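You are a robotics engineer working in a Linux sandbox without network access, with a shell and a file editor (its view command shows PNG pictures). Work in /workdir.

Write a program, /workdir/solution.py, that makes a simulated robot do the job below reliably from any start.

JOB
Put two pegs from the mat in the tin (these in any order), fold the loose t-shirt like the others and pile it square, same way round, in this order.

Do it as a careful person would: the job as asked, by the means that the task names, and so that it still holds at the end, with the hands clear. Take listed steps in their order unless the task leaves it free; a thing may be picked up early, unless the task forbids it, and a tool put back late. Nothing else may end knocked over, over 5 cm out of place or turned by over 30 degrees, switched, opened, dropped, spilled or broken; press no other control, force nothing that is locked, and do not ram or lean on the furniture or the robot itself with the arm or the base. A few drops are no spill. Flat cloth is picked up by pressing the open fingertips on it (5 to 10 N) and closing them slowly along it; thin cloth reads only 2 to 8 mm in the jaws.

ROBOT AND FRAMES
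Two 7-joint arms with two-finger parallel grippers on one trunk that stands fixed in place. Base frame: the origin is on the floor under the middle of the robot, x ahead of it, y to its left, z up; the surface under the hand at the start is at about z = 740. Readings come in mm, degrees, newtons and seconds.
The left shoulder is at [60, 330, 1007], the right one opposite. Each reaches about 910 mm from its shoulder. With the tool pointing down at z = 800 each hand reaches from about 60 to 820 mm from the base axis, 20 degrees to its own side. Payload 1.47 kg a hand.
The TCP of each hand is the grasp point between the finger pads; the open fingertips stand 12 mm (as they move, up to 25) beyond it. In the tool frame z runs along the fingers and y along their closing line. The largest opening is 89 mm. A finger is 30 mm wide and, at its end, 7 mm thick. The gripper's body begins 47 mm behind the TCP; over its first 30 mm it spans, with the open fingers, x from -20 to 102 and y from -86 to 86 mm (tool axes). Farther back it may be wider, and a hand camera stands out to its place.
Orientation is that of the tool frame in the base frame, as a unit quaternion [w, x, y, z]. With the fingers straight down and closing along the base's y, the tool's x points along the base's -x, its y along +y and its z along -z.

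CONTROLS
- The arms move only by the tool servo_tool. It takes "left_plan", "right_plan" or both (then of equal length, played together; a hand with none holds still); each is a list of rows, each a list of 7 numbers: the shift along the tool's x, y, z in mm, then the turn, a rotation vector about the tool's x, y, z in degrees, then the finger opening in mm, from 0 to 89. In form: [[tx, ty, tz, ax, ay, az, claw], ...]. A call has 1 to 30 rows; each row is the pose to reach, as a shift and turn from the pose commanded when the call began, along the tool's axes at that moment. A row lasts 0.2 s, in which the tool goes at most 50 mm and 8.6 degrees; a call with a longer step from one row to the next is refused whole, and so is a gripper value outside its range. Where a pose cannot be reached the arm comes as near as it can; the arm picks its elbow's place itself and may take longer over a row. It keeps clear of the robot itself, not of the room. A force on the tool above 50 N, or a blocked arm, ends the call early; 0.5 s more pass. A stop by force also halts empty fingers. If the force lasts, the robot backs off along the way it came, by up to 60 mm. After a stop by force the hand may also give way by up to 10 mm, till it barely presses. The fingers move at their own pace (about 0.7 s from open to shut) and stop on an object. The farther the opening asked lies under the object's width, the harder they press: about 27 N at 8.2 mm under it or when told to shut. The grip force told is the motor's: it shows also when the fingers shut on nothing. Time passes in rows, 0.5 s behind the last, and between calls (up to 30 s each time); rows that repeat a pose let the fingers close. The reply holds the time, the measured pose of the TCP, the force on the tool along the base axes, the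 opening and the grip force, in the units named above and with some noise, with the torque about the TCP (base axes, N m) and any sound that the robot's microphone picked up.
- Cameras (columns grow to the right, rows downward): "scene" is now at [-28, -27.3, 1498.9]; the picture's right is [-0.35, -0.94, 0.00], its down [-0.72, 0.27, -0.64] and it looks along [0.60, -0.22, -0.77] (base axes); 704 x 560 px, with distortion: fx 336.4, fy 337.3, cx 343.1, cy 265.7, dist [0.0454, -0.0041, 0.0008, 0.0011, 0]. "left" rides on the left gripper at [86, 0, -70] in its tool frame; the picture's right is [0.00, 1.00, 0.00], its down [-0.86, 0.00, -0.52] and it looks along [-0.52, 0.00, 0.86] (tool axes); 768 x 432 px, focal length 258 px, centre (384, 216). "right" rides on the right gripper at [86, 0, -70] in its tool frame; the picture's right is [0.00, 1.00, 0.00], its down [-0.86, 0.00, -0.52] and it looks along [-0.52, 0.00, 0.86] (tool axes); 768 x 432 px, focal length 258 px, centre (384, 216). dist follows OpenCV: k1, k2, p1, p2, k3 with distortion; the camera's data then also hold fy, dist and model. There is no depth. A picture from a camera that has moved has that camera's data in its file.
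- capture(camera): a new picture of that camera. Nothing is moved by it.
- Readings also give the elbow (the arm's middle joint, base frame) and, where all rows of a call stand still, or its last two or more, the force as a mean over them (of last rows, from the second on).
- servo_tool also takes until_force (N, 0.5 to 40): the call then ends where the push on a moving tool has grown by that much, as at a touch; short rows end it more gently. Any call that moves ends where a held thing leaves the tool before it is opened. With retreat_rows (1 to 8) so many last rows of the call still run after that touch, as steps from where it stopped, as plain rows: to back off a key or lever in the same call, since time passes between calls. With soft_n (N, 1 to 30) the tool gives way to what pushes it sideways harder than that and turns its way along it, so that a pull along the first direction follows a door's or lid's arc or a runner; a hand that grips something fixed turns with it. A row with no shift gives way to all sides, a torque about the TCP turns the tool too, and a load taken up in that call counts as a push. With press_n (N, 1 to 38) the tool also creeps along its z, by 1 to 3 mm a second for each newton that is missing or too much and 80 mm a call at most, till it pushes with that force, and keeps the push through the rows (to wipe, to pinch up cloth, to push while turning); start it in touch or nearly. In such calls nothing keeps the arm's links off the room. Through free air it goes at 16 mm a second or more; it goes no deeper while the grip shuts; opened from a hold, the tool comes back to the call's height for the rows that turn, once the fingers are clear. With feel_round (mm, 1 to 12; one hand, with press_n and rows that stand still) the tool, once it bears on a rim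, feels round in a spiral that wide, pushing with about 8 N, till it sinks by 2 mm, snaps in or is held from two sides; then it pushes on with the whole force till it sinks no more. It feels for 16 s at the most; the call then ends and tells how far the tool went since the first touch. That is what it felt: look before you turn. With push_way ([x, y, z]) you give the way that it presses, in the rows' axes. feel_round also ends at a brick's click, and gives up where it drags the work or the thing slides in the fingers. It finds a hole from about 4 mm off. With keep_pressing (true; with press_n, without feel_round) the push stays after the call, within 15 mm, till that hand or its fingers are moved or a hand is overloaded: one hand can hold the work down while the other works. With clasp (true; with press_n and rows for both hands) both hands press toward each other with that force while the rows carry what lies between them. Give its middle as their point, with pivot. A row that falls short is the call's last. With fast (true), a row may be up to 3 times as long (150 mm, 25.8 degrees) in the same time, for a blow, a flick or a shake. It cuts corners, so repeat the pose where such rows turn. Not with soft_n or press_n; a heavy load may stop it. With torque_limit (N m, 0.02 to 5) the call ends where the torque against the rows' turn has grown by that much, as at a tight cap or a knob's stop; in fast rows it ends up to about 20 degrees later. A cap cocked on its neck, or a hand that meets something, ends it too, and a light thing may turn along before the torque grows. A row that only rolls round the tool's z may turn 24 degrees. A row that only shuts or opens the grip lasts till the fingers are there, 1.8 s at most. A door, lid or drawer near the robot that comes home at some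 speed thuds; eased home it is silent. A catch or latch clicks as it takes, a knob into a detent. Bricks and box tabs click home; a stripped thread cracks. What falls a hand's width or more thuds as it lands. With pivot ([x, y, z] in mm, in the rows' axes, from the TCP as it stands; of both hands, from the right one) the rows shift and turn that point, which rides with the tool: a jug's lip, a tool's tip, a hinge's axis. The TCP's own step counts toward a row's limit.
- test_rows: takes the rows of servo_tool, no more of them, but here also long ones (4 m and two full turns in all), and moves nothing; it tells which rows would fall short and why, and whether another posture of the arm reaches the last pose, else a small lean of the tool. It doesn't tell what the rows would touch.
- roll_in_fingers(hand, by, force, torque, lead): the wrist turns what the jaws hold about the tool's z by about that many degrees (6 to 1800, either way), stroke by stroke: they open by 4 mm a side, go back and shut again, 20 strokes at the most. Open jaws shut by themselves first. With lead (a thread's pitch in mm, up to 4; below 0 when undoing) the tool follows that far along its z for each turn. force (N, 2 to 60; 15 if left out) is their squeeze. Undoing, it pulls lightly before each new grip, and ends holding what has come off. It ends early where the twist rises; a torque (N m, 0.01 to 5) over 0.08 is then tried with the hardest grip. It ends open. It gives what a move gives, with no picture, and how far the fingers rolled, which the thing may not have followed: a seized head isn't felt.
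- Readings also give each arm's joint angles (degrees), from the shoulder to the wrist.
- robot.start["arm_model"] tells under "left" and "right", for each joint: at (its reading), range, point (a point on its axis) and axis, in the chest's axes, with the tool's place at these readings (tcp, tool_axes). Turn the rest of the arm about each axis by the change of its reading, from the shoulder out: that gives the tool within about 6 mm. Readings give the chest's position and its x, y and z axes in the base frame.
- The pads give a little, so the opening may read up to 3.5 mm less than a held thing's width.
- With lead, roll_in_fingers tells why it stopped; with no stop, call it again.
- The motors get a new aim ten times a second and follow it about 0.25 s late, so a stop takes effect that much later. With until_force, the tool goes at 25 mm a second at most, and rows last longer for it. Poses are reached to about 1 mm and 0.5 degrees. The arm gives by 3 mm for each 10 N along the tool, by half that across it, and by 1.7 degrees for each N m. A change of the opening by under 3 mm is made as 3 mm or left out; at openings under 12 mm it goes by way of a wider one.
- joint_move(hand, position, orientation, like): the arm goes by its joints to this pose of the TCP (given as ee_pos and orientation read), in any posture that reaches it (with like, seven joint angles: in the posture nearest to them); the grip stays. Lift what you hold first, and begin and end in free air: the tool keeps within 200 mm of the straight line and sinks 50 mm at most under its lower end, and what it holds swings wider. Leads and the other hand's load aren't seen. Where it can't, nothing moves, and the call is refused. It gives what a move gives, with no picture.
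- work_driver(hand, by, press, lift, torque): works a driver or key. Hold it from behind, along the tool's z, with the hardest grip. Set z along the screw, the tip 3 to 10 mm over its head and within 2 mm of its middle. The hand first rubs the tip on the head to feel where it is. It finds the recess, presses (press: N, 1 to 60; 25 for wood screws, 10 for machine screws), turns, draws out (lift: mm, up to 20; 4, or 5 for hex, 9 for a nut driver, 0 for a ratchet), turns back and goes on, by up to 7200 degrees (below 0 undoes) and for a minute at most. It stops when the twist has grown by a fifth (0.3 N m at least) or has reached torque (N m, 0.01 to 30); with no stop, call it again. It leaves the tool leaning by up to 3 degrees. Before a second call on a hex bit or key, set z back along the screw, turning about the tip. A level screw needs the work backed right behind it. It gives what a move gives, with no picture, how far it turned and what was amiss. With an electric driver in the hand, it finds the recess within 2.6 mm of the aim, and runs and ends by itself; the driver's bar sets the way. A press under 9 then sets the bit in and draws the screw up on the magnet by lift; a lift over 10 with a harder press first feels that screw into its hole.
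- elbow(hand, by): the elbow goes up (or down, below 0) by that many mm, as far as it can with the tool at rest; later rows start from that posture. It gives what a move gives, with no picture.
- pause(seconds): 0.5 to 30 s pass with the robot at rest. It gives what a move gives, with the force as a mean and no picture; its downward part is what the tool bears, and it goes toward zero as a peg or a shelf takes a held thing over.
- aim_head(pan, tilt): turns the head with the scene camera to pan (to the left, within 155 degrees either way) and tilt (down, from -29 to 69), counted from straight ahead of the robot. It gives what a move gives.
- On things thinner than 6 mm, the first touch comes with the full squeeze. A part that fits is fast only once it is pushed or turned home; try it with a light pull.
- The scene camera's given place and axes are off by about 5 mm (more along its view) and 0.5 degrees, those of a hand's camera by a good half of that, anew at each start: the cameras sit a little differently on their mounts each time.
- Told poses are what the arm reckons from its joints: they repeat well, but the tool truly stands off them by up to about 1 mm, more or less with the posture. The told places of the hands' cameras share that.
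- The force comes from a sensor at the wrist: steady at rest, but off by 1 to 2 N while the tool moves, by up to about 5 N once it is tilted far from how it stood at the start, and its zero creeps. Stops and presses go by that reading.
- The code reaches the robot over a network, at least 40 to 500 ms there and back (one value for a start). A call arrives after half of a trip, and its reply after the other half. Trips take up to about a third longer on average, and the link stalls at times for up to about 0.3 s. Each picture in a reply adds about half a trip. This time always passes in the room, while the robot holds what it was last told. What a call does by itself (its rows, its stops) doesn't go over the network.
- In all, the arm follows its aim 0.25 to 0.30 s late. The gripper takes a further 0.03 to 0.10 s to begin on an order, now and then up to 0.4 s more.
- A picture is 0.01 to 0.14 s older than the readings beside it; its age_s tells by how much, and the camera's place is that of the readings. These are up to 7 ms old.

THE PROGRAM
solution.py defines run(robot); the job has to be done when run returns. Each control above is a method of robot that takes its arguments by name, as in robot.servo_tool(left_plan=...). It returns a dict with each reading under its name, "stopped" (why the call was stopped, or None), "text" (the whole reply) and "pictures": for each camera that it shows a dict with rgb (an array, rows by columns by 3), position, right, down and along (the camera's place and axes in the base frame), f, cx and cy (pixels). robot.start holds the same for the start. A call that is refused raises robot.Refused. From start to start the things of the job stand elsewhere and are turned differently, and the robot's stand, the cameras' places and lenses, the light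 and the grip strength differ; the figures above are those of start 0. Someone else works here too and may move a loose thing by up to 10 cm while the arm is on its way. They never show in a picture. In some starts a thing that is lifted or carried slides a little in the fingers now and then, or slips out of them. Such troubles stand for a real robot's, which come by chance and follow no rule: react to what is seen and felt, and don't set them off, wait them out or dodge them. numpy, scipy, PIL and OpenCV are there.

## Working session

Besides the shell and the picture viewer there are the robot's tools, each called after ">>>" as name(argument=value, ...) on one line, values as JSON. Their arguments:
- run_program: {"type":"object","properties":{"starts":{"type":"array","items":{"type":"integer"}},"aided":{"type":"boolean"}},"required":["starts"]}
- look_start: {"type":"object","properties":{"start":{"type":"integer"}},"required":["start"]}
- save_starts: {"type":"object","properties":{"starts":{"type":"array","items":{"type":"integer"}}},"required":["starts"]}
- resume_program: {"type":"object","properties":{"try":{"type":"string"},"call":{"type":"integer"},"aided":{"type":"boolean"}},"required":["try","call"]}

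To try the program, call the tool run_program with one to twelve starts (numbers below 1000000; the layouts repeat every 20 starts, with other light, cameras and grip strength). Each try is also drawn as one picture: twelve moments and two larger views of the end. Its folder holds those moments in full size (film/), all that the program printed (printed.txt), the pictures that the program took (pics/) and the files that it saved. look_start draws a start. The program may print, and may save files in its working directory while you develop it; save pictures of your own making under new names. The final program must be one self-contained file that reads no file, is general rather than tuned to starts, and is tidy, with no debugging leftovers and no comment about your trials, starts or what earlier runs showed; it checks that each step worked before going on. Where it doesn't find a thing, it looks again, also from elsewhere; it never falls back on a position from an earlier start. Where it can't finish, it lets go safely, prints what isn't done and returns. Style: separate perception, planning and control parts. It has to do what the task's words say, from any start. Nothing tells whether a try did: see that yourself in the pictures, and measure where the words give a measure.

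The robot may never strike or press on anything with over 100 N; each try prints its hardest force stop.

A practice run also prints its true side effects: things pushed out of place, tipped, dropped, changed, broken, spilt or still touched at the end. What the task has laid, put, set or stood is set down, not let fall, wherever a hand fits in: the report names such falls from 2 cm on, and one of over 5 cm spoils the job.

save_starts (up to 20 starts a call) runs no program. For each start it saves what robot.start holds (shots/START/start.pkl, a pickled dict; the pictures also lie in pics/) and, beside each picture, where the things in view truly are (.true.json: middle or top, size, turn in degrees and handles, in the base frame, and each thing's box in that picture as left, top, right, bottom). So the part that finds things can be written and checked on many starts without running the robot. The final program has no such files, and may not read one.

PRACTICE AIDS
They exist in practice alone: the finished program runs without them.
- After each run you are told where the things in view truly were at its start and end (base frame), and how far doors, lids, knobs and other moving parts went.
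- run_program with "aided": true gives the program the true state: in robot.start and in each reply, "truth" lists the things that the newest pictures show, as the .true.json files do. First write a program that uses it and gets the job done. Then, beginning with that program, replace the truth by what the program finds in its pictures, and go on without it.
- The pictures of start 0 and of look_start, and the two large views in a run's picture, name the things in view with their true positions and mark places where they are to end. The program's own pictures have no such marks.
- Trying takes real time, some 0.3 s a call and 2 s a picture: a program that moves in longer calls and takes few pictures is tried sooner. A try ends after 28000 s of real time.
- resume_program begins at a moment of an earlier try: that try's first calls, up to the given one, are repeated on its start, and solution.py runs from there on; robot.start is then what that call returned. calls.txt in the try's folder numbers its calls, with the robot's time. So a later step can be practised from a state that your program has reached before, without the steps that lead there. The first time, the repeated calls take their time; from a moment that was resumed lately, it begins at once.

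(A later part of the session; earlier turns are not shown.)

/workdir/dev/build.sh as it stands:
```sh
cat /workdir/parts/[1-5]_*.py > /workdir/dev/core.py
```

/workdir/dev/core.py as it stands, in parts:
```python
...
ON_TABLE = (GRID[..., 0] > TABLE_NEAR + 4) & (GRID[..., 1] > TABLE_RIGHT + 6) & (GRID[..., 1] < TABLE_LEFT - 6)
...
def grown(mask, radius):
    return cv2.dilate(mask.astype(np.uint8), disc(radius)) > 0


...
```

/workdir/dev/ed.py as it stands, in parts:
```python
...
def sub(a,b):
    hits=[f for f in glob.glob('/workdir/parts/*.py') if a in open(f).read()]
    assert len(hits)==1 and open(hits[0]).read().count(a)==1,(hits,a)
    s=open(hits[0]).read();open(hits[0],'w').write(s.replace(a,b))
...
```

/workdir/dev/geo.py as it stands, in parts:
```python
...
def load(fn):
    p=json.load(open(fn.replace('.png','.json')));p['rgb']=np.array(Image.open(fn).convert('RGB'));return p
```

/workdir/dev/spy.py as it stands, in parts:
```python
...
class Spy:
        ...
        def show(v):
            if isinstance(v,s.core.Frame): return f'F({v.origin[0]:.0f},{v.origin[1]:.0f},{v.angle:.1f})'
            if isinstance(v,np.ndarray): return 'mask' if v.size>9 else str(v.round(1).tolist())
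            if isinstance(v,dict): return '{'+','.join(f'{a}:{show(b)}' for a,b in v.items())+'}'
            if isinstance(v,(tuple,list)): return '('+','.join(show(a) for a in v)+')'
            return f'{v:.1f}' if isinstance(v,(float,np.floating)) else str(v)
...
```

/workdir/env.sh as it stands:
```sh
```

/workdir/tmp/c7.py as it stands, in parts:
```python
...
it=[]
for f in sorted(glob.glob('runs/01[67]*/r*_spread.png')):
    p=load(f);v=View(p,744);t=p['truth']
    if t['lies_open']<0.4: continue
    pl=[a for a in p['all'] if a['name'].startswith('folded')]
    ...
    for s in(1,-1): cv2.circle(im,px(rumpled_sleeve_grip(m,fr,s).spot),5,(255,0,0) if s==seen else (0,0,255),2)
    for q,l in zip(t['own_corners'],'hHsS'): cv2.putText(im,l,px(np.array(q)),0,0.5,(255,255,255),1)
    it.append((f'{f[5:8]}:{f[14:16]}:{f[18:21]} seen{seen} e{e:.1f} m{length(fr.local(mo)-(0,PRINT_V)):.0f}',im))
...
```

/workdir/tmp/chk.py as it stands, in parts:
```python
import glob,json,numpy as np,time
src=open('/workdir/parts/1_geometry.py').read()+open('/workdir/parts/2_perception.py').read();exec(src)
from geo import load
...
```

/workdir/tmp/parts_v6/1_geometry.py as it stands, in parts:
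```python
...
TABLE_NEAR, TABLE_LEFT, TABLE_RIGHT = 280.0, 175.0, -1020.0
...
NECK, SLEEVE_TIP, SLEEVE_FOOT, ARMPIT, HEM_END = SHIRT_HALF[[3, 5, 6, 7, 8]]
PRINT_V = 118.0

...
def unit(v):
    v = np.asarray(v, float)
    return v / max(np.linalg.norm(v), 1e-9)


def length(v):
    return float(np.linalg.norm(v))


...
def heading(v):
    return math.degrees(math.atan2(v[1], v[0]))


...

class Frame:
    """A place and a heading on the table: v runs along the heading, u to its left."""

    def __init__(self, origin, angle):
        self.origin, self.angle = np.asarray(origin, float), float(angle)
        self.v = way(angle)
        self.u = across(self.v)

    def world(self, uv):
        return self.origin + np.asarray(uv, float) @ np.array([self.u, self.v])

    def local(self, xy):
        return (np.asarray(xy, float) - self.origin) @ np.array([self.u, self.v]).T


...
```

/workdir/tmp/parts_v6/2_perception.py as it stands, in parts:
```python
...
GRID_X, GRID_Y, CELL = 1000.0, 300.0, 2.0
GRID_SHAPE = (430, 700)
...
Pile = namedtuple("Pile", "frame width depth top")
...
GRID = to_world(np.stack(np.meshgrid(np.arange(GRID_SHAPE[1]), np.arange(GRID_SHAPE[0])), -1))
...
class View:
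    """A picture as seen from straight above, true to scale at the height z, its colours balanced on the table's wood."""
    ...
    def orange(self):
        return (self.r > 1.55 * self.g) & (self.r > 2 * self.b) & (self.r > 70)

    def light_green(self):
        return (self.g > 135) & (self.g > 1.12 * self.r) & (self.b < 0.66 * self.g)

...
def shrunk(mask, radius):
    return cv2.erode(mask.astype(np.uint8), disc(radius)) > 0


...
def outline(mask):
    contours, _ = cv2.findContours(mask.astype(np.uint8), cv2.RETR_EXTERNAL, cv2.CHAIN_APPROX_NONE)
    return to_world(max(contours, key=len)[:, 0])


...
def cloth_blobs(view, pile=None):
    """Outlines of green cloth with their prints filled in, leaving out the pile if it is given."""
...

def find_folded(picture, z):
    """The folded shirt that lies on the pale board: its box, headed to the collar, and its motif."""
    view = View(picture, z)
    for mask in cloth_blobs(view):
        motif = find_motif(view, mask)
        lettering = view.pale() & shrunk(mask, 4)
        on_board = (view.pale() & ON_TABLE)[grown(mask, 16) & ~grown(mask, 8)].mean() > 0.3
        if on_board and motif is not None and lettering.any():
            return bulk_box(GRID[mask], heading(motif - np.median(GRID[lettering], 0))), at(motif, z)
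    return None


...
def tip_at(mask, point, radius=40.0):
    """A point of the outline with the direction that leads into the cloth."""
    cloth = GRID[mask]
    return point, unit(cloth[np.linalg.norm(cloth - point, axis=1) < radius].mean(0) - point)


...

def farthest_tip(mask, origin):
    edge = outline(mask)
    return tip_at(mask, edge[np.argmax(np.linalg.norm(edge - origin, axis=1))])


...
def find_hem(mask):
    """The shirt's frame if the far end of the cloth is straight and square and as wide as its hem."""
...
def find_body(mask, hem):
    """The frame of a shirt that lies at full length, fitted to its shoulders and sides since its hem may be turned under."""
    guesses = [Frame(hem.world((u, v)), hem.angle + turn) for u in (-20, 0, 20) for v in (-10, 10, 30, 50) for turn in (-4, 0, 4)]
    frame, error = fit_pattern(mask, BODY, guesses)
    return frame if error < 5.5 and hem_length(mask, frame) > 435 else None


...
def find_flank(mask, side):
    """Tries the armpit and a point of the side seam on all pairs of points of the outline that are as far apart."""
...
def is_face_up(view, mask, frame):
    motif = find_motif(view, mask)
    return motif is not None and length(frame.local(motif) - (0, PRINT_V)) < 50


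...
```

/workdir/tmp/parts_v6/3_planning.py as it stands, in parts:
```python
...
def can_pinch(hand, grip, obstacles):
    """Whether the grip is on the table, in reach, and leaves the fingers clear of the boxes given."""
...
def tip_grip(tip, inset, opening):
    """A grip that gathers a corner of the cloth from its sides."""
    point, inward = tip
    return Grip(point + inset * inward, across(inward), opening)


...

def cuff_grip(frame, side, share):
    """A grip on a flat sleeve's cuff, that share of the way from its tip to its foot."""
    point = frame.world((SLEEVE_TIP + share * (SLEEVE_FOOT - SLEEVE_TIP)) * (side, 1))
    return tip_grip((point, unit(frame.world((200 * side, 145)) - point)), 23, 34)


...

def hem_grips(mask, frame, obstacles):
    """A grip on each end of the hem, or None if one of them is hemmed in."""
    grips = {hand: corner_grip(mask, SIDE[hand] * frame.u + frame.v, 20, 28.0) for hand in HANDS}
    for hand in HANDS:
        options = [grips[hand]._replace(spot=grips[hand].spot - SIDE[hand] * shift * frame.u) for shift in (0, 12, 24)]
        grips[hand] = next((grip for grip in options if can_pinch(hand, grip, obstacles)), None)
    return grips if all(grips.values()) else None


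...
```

View /workdir/pics/t.jpg

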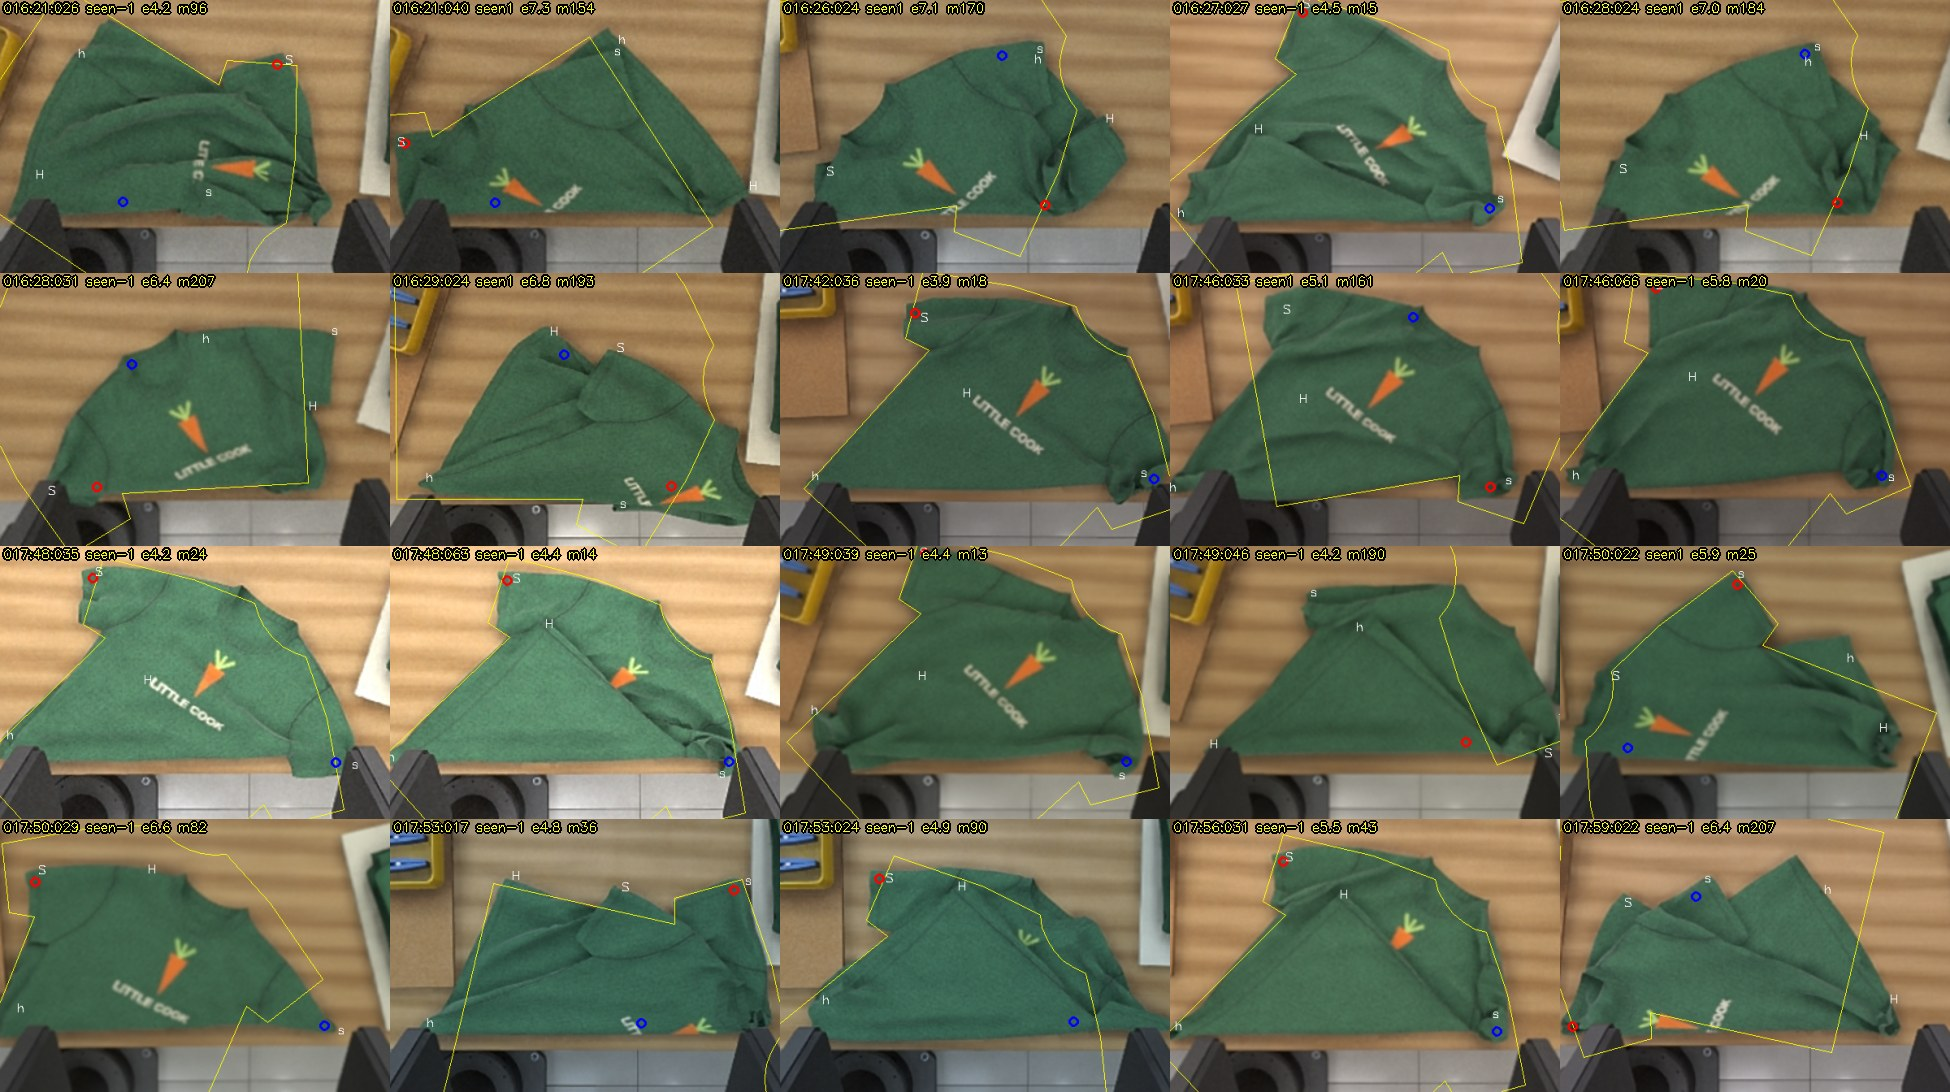

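```bash
cd /workdir; . ./env.sh; cat dev/ed.py; cat > tmp/e1.py <<'E'
from ed import sub, between
P2,P3,P4,P5=['/workdir/parts/'+n for n in('2_perception.py','3_planning.py','4_control.py','5_job.py')]
import re
def rep(f,a,b):
    s=open(f).read();assert s.count(a)==1,(f,a,s.count(a));open(f,'w').write(s.replace(a,b))
def span(f,a,b,new):
    s=open(f).read();i=s.index(a);j=s.index(b,i);open(f,'w').write(s[:i]+new+s[j:])
rep(P2,'''def find_folded(picture, z):''','''def find_chest(view, mask):
    """The shirt's frame as its motif gives it, if both the root and the leaves of the carrot show."""
    root, leaves = (GRID[colour & shrunk(mask, 4)] for colour in (view.orange(), view.light_green()))
    if len(root) * CELL ** 2 < 300 or len(leaves) * CELL ** 2 < 150:
        return None
    root, leaves = np.median(root, 0), np.median(leaves, 0)
    return Frame(leaves - LEAVES_V * unit(root - leaves), heading(root - leaves)) if 25 < length(root - leaves) < 60 else None


def find_folded(picture, z):''')
rep('/workdir/parts/1_geometry.py','PRINT_V = 118.0','LEAVES_V, PRINT_V = 88.0, 118.0')
rep(P2,'''def farthest_tip(mask, origin):''','''def poking_end(view, mask):
    """The shaded flap that pokes out farthest from under a heap: likely a free end of the cloth."""
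    shade = np.clip(1 - view.g / np.median(view.g[mask]), 0, None) * shrunk(mask, 2)
    bare = 1 - cv2.GaussianBlur(mask.astype(np.float32), (0, 0), 12 / CELL)
    score = cv2.GaussianBlur(shade * bare ** 5, (0, 0), 12 / CELL)
    return GRID[np.unravel_index(score.argmax(), GRID_SHAPE)]


def farthest_tip(mask, origin):''')
span(P3,'def cuff_grip(','def hem_grips(','''def cuff_grips(mask, frame, side):
    """Grips along the end of a sleeve, from its tip to its foot."""
    edge = outline(mask & (GRID[..., 0] > TABLE_NEAR + 15))
    u, v = frame.local(edge).T
    tip = frame.local(edge[np.argmax(side * u - 2 * np.maximum(np.abs(v - 145) - 75, 0))])
    places = frame.world(tip + np.outer(np.linspace(0, 1, 4), (SLEEVE_FOOT - SLEEVE_TIP) * (side, 1)))
    return [tip_grip(tip_at(mask, nearest(edge, place)), 19, 34) for place in places]


def sleeve_grips(view, mask, obstacles):
    """Grips with which the shirt, laid toward the robot, comes to lie face down, and how far its hem then swings left.

    Where only the right hand can take hold, the other sleeve has to be found by letting the shirt hang.
    """
    fits = {side: find_flank(mask, side) for side in (1, -1)}
    seen = min(fits, key=lambda side: fits[side].error)
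    frame = fits[seen].frame if fits[seen].error < 4.0 else find_chest(view, mask)
    if frame is not None:
        cuffs = {side: cuff_grips(mask, frame, side) for side in (1, -1)}
        wearers_left = 1 if is_face_up(view, mask, frame) else -1
        out = [side for side in (wearers_left, -wearers_left) if side * frame.local(cuffs[side][0].spot)[0] > 170]
        for step, left in enumerate(cuffs[-wearers_left] if len(out) == 2 else []):
            right = cuffs[wearers_left][0]
            if left.spot[1] > right.spot[1] + 150 and can_pinch("left", left, obstacles):
                return {"right": right, "left": left}, 15.0 + 17.0 * step
        if out:
            return {"right": cuffs[out[0]][0]}, 0.0
    return {"right": cuff_grips(mask, fits[seen].frame, seen)[0]} if fits[seen].error < 7.5 else {}, 0.0


''')
rep('/workdir/parts/1_geometry.py','''class Frame:''','''def nearest(points, place):
    return points[np.argmin(np.linalg.norm(points - place, axis=1))]


class Frame:''')
E
python3 tmp/e1.py; sh dev/build.sh; cat > tmp/c8.py <<'E'
from core import *
from geo import load
import glob,json,sys
from multiprocessing import Pool
def one(f):
    p=load(f);v=View(p,744);t=p['truth']
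    if not t or t['lies_open']<0.36: return
    pl=[a for a in p['all'] if a['name'].startswith('folded')] if p.get('all') else []
    pile=Pile(Frame(pl[0]['centre'][:2],pl[0]['yaw']+90),215,244,789) if pl else None
    m=min(cloth_blobs(v,pile),key=lambda m:length(GRID[m].mean(0)-t['centre'][:2]))
    h=find_hem(m)
    if h and not (find_body(m,h) and is_face_up(v,m,find_body(m,h))): return
    g,sw=sleeve_grips(v,m,[]);ch=find_chest(v,m)
    oc=np.array(t['own_corners'])[:,:2];o=f'{f[5:8]}:{f.split("start")[1].split("/")[0]}:{f.split("/")[-1][1:4]}'
    for hnd,gr in g.items():
        d=np.linalg.norm(oc-gr.spot,axis=1);o+=f' {hnd[0]}={"hHsS"[d.argmin()]}{d.min():.0f}'
    if ch: o+=' N'+str(ch.local(t['neck'][:2]).round().astype(int).tolist()).replace(' ','')
    return o
r=[a for a in Pool(4).map(one,sorted(glob.glob('runs/008*/r*_spread.png')+glob.glob('runs/01[67]*/r*_spread.png'))) if a]
print(' | '.join(r))
E
python3 tmp/c8.py
```

```text
import glob
def sub(a,b):
    hits=[f for f in glob.glob('/workdir/parts/*.py') if a in open(f).read()]
    assert len(hits)==1 and open(hits[0]).read().count(a)==1,(hits,a)
    s=open(hits[0]).read();open(hits[0],'w').write(s.replace(a,b))
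def between(a,b,new):
    hits=[f for f in glob.glob('/workdir/parts/*.py') if a in open(f).read()]
    assert len(hits)==1 and open(hits[0]).read().count(a)==1,(hits,a)
    s=open(hits[0]).read();i=s.index(a);j=s.index(b,i+len(a)) if b else len(s);open(hits[0],'w').write(s[:i]+new+s[j:])
008:10:017 r=s17 l=S9 N[4,-8] | 008:10:028 r=s27 l=S17 | 008:12:017 r=s8 l=S11 N[1,-6] | 008:12:035 r=s8 | 008:12:042 r=s54 l=S13 N[7,-4] | 008:15:024 r=s12 | 008:15:031 r=s39 l=S9 N[5,-4] | 008:16:017 r=s17 l=S12 N[4,-6] | 008:16:035 r=s2 | 008:16:042 r=s51 l=S22 N[9,-1] | 008:17:017 r=s17 l=S9 N[1,-6] | 008:17:042 r=h112 | 008:17:049 r=s149 | 008:19:025 r=s11 l=S7 N[11,-6] | 008:19:033 r=S38 | 008:19:040 r=s8 | 008:19:047 r=s46 l=S5 N[13,0] | 008:9:020 r=S5 | 008:9:027 r=s10 | 008:9:034 r=S10 | 008:9:045 r=s10 | 016:21:026 r=S12 N[66,-2] | 016:21:033 | 016:21:040 r=h19 N[3,-14] | 016:21:047 r=S129 | 016:22:024 r=s27 | 016:22:031 r=H171 | 016:23:017 r=s1 l=S10 N[1,10] | 016:24:032 r=h9 | 016:24:039 r=s16 | 016:25:017 r=S17 | 016:25:024 r=s14 | 016:25:031 r=s33 l=S5 N[14,1] | 016:25:042 r=s55 l=S11 | 016:26:017 r=s113 | 016:26:024 r=s4 N[2,-8] | 016:26:036 r=s3 | 016:26:043 r=S8 | 016:27:020 r=s24 N[2,-12] | 016:27:027 r=S9 N[-14,6] | 016:27:034 r=s22 | 016:27:041 r=s40 l=S18 N[-4,-9] | 016:28:017 | 016:28:024 r=s10 N[3,-21] | 016:28:031 r=s18 l=S32 N[9,-24] | 016:28:041 r=s46 N[-1,-23] | 016:28:048 r=S11 N[4,-17] | 016:29:017 r=s194 | 016:29:024 r=H46 N[-23,28] | 016:29:031 r=s161 | 016:29:045 | 016:29:052 r=S93 | 016:30:017 r=s16 | 016:30:024 r=s15 l=S16 N[15,0] | 016:30:038 r=s32 | 016:30:045 r=H8 | 016:30:052 r=s15 l=S9 | 016:31:024 r=s9 | 016:31:031 r=s32 l=S11 N[7,-7] | 016:31:046 r=s22 | 016:31:053 r=s49 l=S11 N[9,0] | 017:42:022 r=S8 | 017:42:029 r=s8 | 017:42:036 r=s20 l=S13 N[5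,-12] | 017:46:019 r=S6 N[-3,12] | 017:46:026 r=s6 | 017:46:033 r=s8 l=S15 N[11,0] | 017:46:052 r=S16 | 017:46:059 r=s7 | 017:46:066 r=s13 l=S3 N[18,3] | 017:48:028 r=s18 | 017:48:035 r=s27 l=S8 N[2,-23] | 017:48:042 r=S12 | 017:48:063 r=S6 | 017:49:022 r=S1 | 017:49:032 r=s21 N[-5,-18] | 017:49:039 r=s30 l=S24 N[-6,3] | 017:49:046 r=h122 N[-238,87] | 017:49:053 r=S8 | 017:50:022 r=s13 N[6,22] | 017:50:029 r=s25 l=S11 N[2,3] | 017:50:036 r=s16 | 017:50:043 r=s17 l=S4 N[12,-10] | 017:53:017 r=s20 | 017:53:024 r=S8 | 017:53:031 r=s13 | 017:53:038 r=s25 l=S35 N[7,-24] | 017:56:024 r=s15 | 017:56:031 r=s20 l=S4 N[24,-8] | 017:56:038 r=s8 | 017:56:045 r=s13 l=S11 N[4,-4] | 017:59:022 r=S199 | 017:59:029 r=s12 | 017:59:036 r=s8 l=S6 N[11,24]
```

```bash
cd /workdir; . ./env.sh; python3 - <<'E'
from ed import *
sub('[0].spot)[0] > 170]','[0].spot)[0] > 135]')
E
sh dev/build.sh; python3 tmp/c8.py | tr '|' '\n' | grep "016:27:027\|48:063\|49:053\|50:022\|46:019\|53:017\|21:026\|21:040\|29:024\|26:024\|28:024\|28:041\|27:020"; python3 - <<'E'
from core import *
from geo import load
p=load('runs/017_start49/r046_spread.png');v=View(p,744)
pl=[a for a in p['all'] if a['name'].startswith('folded')]
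pile=Pile(Frame(pl[0]['centre'][:2],pl[0]['yaw']+90),215,244,789)
for m in cloth_blobs(v,pile):
    print(m.sum()*4,GRID[m].mean(0),[(c&m).sum() for c in (v.orange(),v.light_green())],[np.median(GRID[c&m],0) for c in (v.orange(),v.light_green())])
print(pl)
E
grep find_folded runs/017_start49/log.txt
```

```text
 016:21:026 r=S13 N[66,-2] 
 016:21:040 r=h19 N[3,-14] 
 016:26:024 r=s4 N[2,-8] 
 016:27:020 r=s24 N[2,-12] 
 016:27:027 r=s30 l=S9 N[-14,6] 
 016:28:024 r=s10 N[3,-21] 
 016:28:041 r=s46 N[-1,-23] 
 016:29:024 r=H46 N[-23,28] 
 017:46:019 r=s73 l=S6 N[-3,12] 
 017:48:063 r=S6 
 017:49:053 r=S8 
 017:50:022 r=s13 N[6,22] 
 017:53:017 r=s20 
[98|56.1|c30]   = find_folded ((F(486,-761,-6.6),218.7,229.4),[482.5, -761.3, 785.0])
[108|58.7|c32]   = find_folded ((F(488,-770,-6.9),206.7,228.6),[484.2, -762.5, 785.0])Traceback (most recent call last):
  File "<stdin>", line 5, in <module>
IndexError: list index out of range
```

```bash
cd /workdir; . ./env.sh; python3 - <<'E'
from core import *
from geo import load
for f,pile in (('runs/017_start49/r053_spread.png',Pile(Frame((488,-770),-6.9),207,229,787)),('runs/017_start48/r063_spread.png',None)):
    p=load(f);v=View(p,744);m=min(cloth_blobs(v,pile),key=lambda m:length(GRID[m].mean(0)-p['truth']['centre'][:2]))
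    fits={s:find_flank(m,s) for s in(1,-1)};print({s:round(f.error,1) for s,f in fits.items()},find_chest(v,m),[(c&shrunk(m,4)).sum()*4 for c in (v.orange(),v.light_green())],[np.median(GRID[c&shrunk(m,4)],0) for c in (v.orange(),v.light_green())])
    print(sleeve_grips(v,m,[]))
E
```

```text
{1: np.float32(6.4), -1: np.float32(3.2)} <core.Frame object at 0x7f31b5418de0> [np.int64(700), np.int64(432)] [array([ 456., -504.]), array([ 480., -527.])]
({'right': Grip(spot=array([ 325.64301712, -632.98533542]), inward=array([-0.7902455 ,  0.61279037]), opening=34, lean=None), 'left': Grip(spot=array([ 557.46576692, -320.68123282]), inward=array([0.98322278, 0.18240879]), opening=34, lean=None)}, 49.0)
{1: np.float32(6.4), -1: np.float32(4.4)} None [np.int64(448), np.int64(136)] [array([ 436., -436.]), array([ 452., -456.])]
({'right': Grip(spot=array([ 586.49402376, -261.36370479]), inward=array([ 0.70335288, -0.71084085]), opening=34, lean=None)}, 0.0)
```

```bash
cd /workdir; . ./env.sh; cat > tmp/c9.py <<'E'
from core import *
from geo import load
import glob,json,sys
# colours of leaves / root / cloth / lettering on the pile pictures of all starts
for f in sorted(glob.glob('runs/01[67]*/r*_find_pile.png'))[1::2]+['runs/017_start48/r035_spread.png','runs/017_start48/r063_spread.png']:
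    p=load(f);v=View(p,785 if 'pile' in f else 744)
    ms=[m for m in cloth_blobs(v) if (v.orange()&m).sum()>20]
    m=shrunk(ms[0],6);root=np.median(GRID[v.orange()&m],0)
    near=m&(np.linalg.norm(GRID-root,axis=2)<70)
    gm=np.median(v.g[m]);hi=near&(v.g>1.35*gm)&(v.g>0.98*v.r)&(v.b<0.72*v.g)
    print(f[5:16],'cloth',[int(np.median(c[m])) for c in(v.r,v.g,v.b)],'leaf',[int(np.median(c[hi])) for c in(v.r,v.g,v.b)],hi.sum()*4,(v.light_green()&m).sum()*4,'root',(v.orange()&m).sum()*4,'elsewhere',(m&~near&(v.g>1.35*gm)&(v.g>0.98*v.r)&(v.b<0.72*v.g)).sum()*4)
E
python3 tmp/c9.py
```

```text
016_start20 cloth [67, 106, 78] leaf [140, 172, 104] 536 540 root 588 elsewhere 0
016_start21 cloth [66, 104, 78] leaf [140, 171, 104] 488 452 root 564 elsewhere 0
016_start22 cloth [68, 107, 80] leaf [142, 174, 106] 504 472 root 552 elsewhere 0
016_start23 cloth [69, 108, 80] leaf [142, 172, 105] 468 420 root 540 elsewhere 0
016_start24 cloth [62, 99, 75] leaf [133, 163, 100] 500 404 root 572 elsewhere 0
016_start25 cloth [58, 94, 71] leaf [122, 153, 93] 504 376 root 568 elsewhere 0
016_start26 cloth [64, 102, 78] leaf [133, 166, 102] 480 440 root 580 elsewhere 0
016_start27 cloth [69, 110, 82] leaf [143, 176, 109] 512 516 root 564 elsewhere 0
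016_start28 cloth [62, 101, 76] leaf [132, 163, 98] 492 440 root 580 elsewhere 0
016_start29 cloth [63, 103, 77] leaf [135, 166, 102] 492 460 root 604 elsewhere 0
016_start30 cloth [62, 99, 74] leaf [129, 163, 97] 484 444 root 540 elsewhere 0
016_start31 cloth [66, 106, 79] leaf [138, 172, 105] 496 464 root 564 elsewhere 0
017_start42 cloth [59, 94, 72] leaf [123, 154, 94] 512 380 root 572 elsewhere 0
017_start46 cloth [58, 93, 70] leaf [124, 153, 91] 492 348 root 576 elsewhere 0
017_start48 cloth [68, 105, 79] leaf [142, 167, 105] 480 352 root 132 elsewhere 0
017_start49 cloth [65, 107, 80] leaf [139, 174, 106] 508 480 root 564 elsewhere 0
017_start50 cloth [66, 109, 81] leaf [140, 178, 107] 504 548 root 552 elsewhere 0
017_start53 cloth [57, 93, 69] leaf [123, 152, 90] 500 356 root 588 elsewhere 0
017_start56 cloth [65, 102, 77] leaf [131, 162, 99] 492 440 root 544 elsewhere 0
017_start59 cloth [65, 103, 77] leaf [138, 168, 104] 508 444 root 556 elsewhere 0
017_start48 cloth [67, 102, 78] leaf [147, 172, 112] 444 224 root 428 elsewhere 0
017_start48 cloth [67, 101, 77] leaf [140, 167, 110] 368 136 root 448 elsewhere 0
```

```bash
cd /workdir; . ./env.sh; python3 - <<'E'
from core import *
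from geo import load
import glob
for f in sorted(glob.glob('runs/017_start48/r*_find_pile.png'))+['runs/017_start48/r063_spread.png','runs/017_start46/r010_find_pile.png','runs/017_start53/r009_find_pile.png']:
    p=load(f);v=View(p,785 if 'pile' in f else 744)
    ms=[m for m in cloth_blobs(v) if (v.orange()&m).sum()>20]
    m=shrunk(ms[0],6);root=m&(v.r>1.15*v.g)&(v.r>1.6*v.b)
    wood=ON_TABLE&grown(ms[0],30)&~grown(ms[0],4)&(v.r>1.1*v.g)
    print(f[5:],root.sum()*4,[np.percentile(a[root],[10,50,90]).round(2).tolist() for a in(v.r,v.r/v.g,v.r/v.b)],'wood',[np.percentile(a[wood],[50,99]).round(2).tolist() for a in(v.r,v.r/v.g,v.r/v.b)] if wood.any() else '',np.median(p['rgb'].reshape(-1,3),0))
E
```

```text
017_start48/r009_find_pile.png 1088 [[137.74, 173.61, 182.22], [1.23, 1.43, 1.55], [1.96, 2.71, 3.53]] wood [[154.96, 174.33], [1.24, 1.31], [1.77, 2.04]] [206. 183. 138.]
017_start48/r010_find_pile.png 1128 [[136.85, 183.38, 198.63], [1.25, 1.57, 1.72], [2.07, 3.12, 4.3]] wood [[147.8, 185.33], [1.25, 1.31], [1.76, 1.96]] [175. 160. 125.]
017_start48/r063_spread.png 768 [[114.32, 170.52, 185.62], [1.24, 1.62, 1.89], [2.0, 3.04, 4.14]] wood [[161.32, 187.42], [1.22, 1.29], [1.72, 1.96]] [196. 175. 132.]
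017_start46/r010_find_pile.png 1112 [[121.82, 166.61, 199.61], [1.24, 1.57, 1.9], [1.99, 2.88, 4.38]] wood [[135.0, 150.4], [1.25, 1.3], [1.81, 2.02]] [133. 106.  86.]
017_start53/r009_find_pile.png 1140 [[126.31, 177.52, 210.52], [1.24, 1.65, 1.97], [2.09, 3.28, 4.99]] wood [[134.28, 191.17], [1.25, 1.32], [1.73, 1.94]] [112. 115.  99.]<stdin>:9: RuntimeWarning: divide by zero encountered in divide
<stdin>:9: RuntimeWarning: invalid value encountered in divide
```

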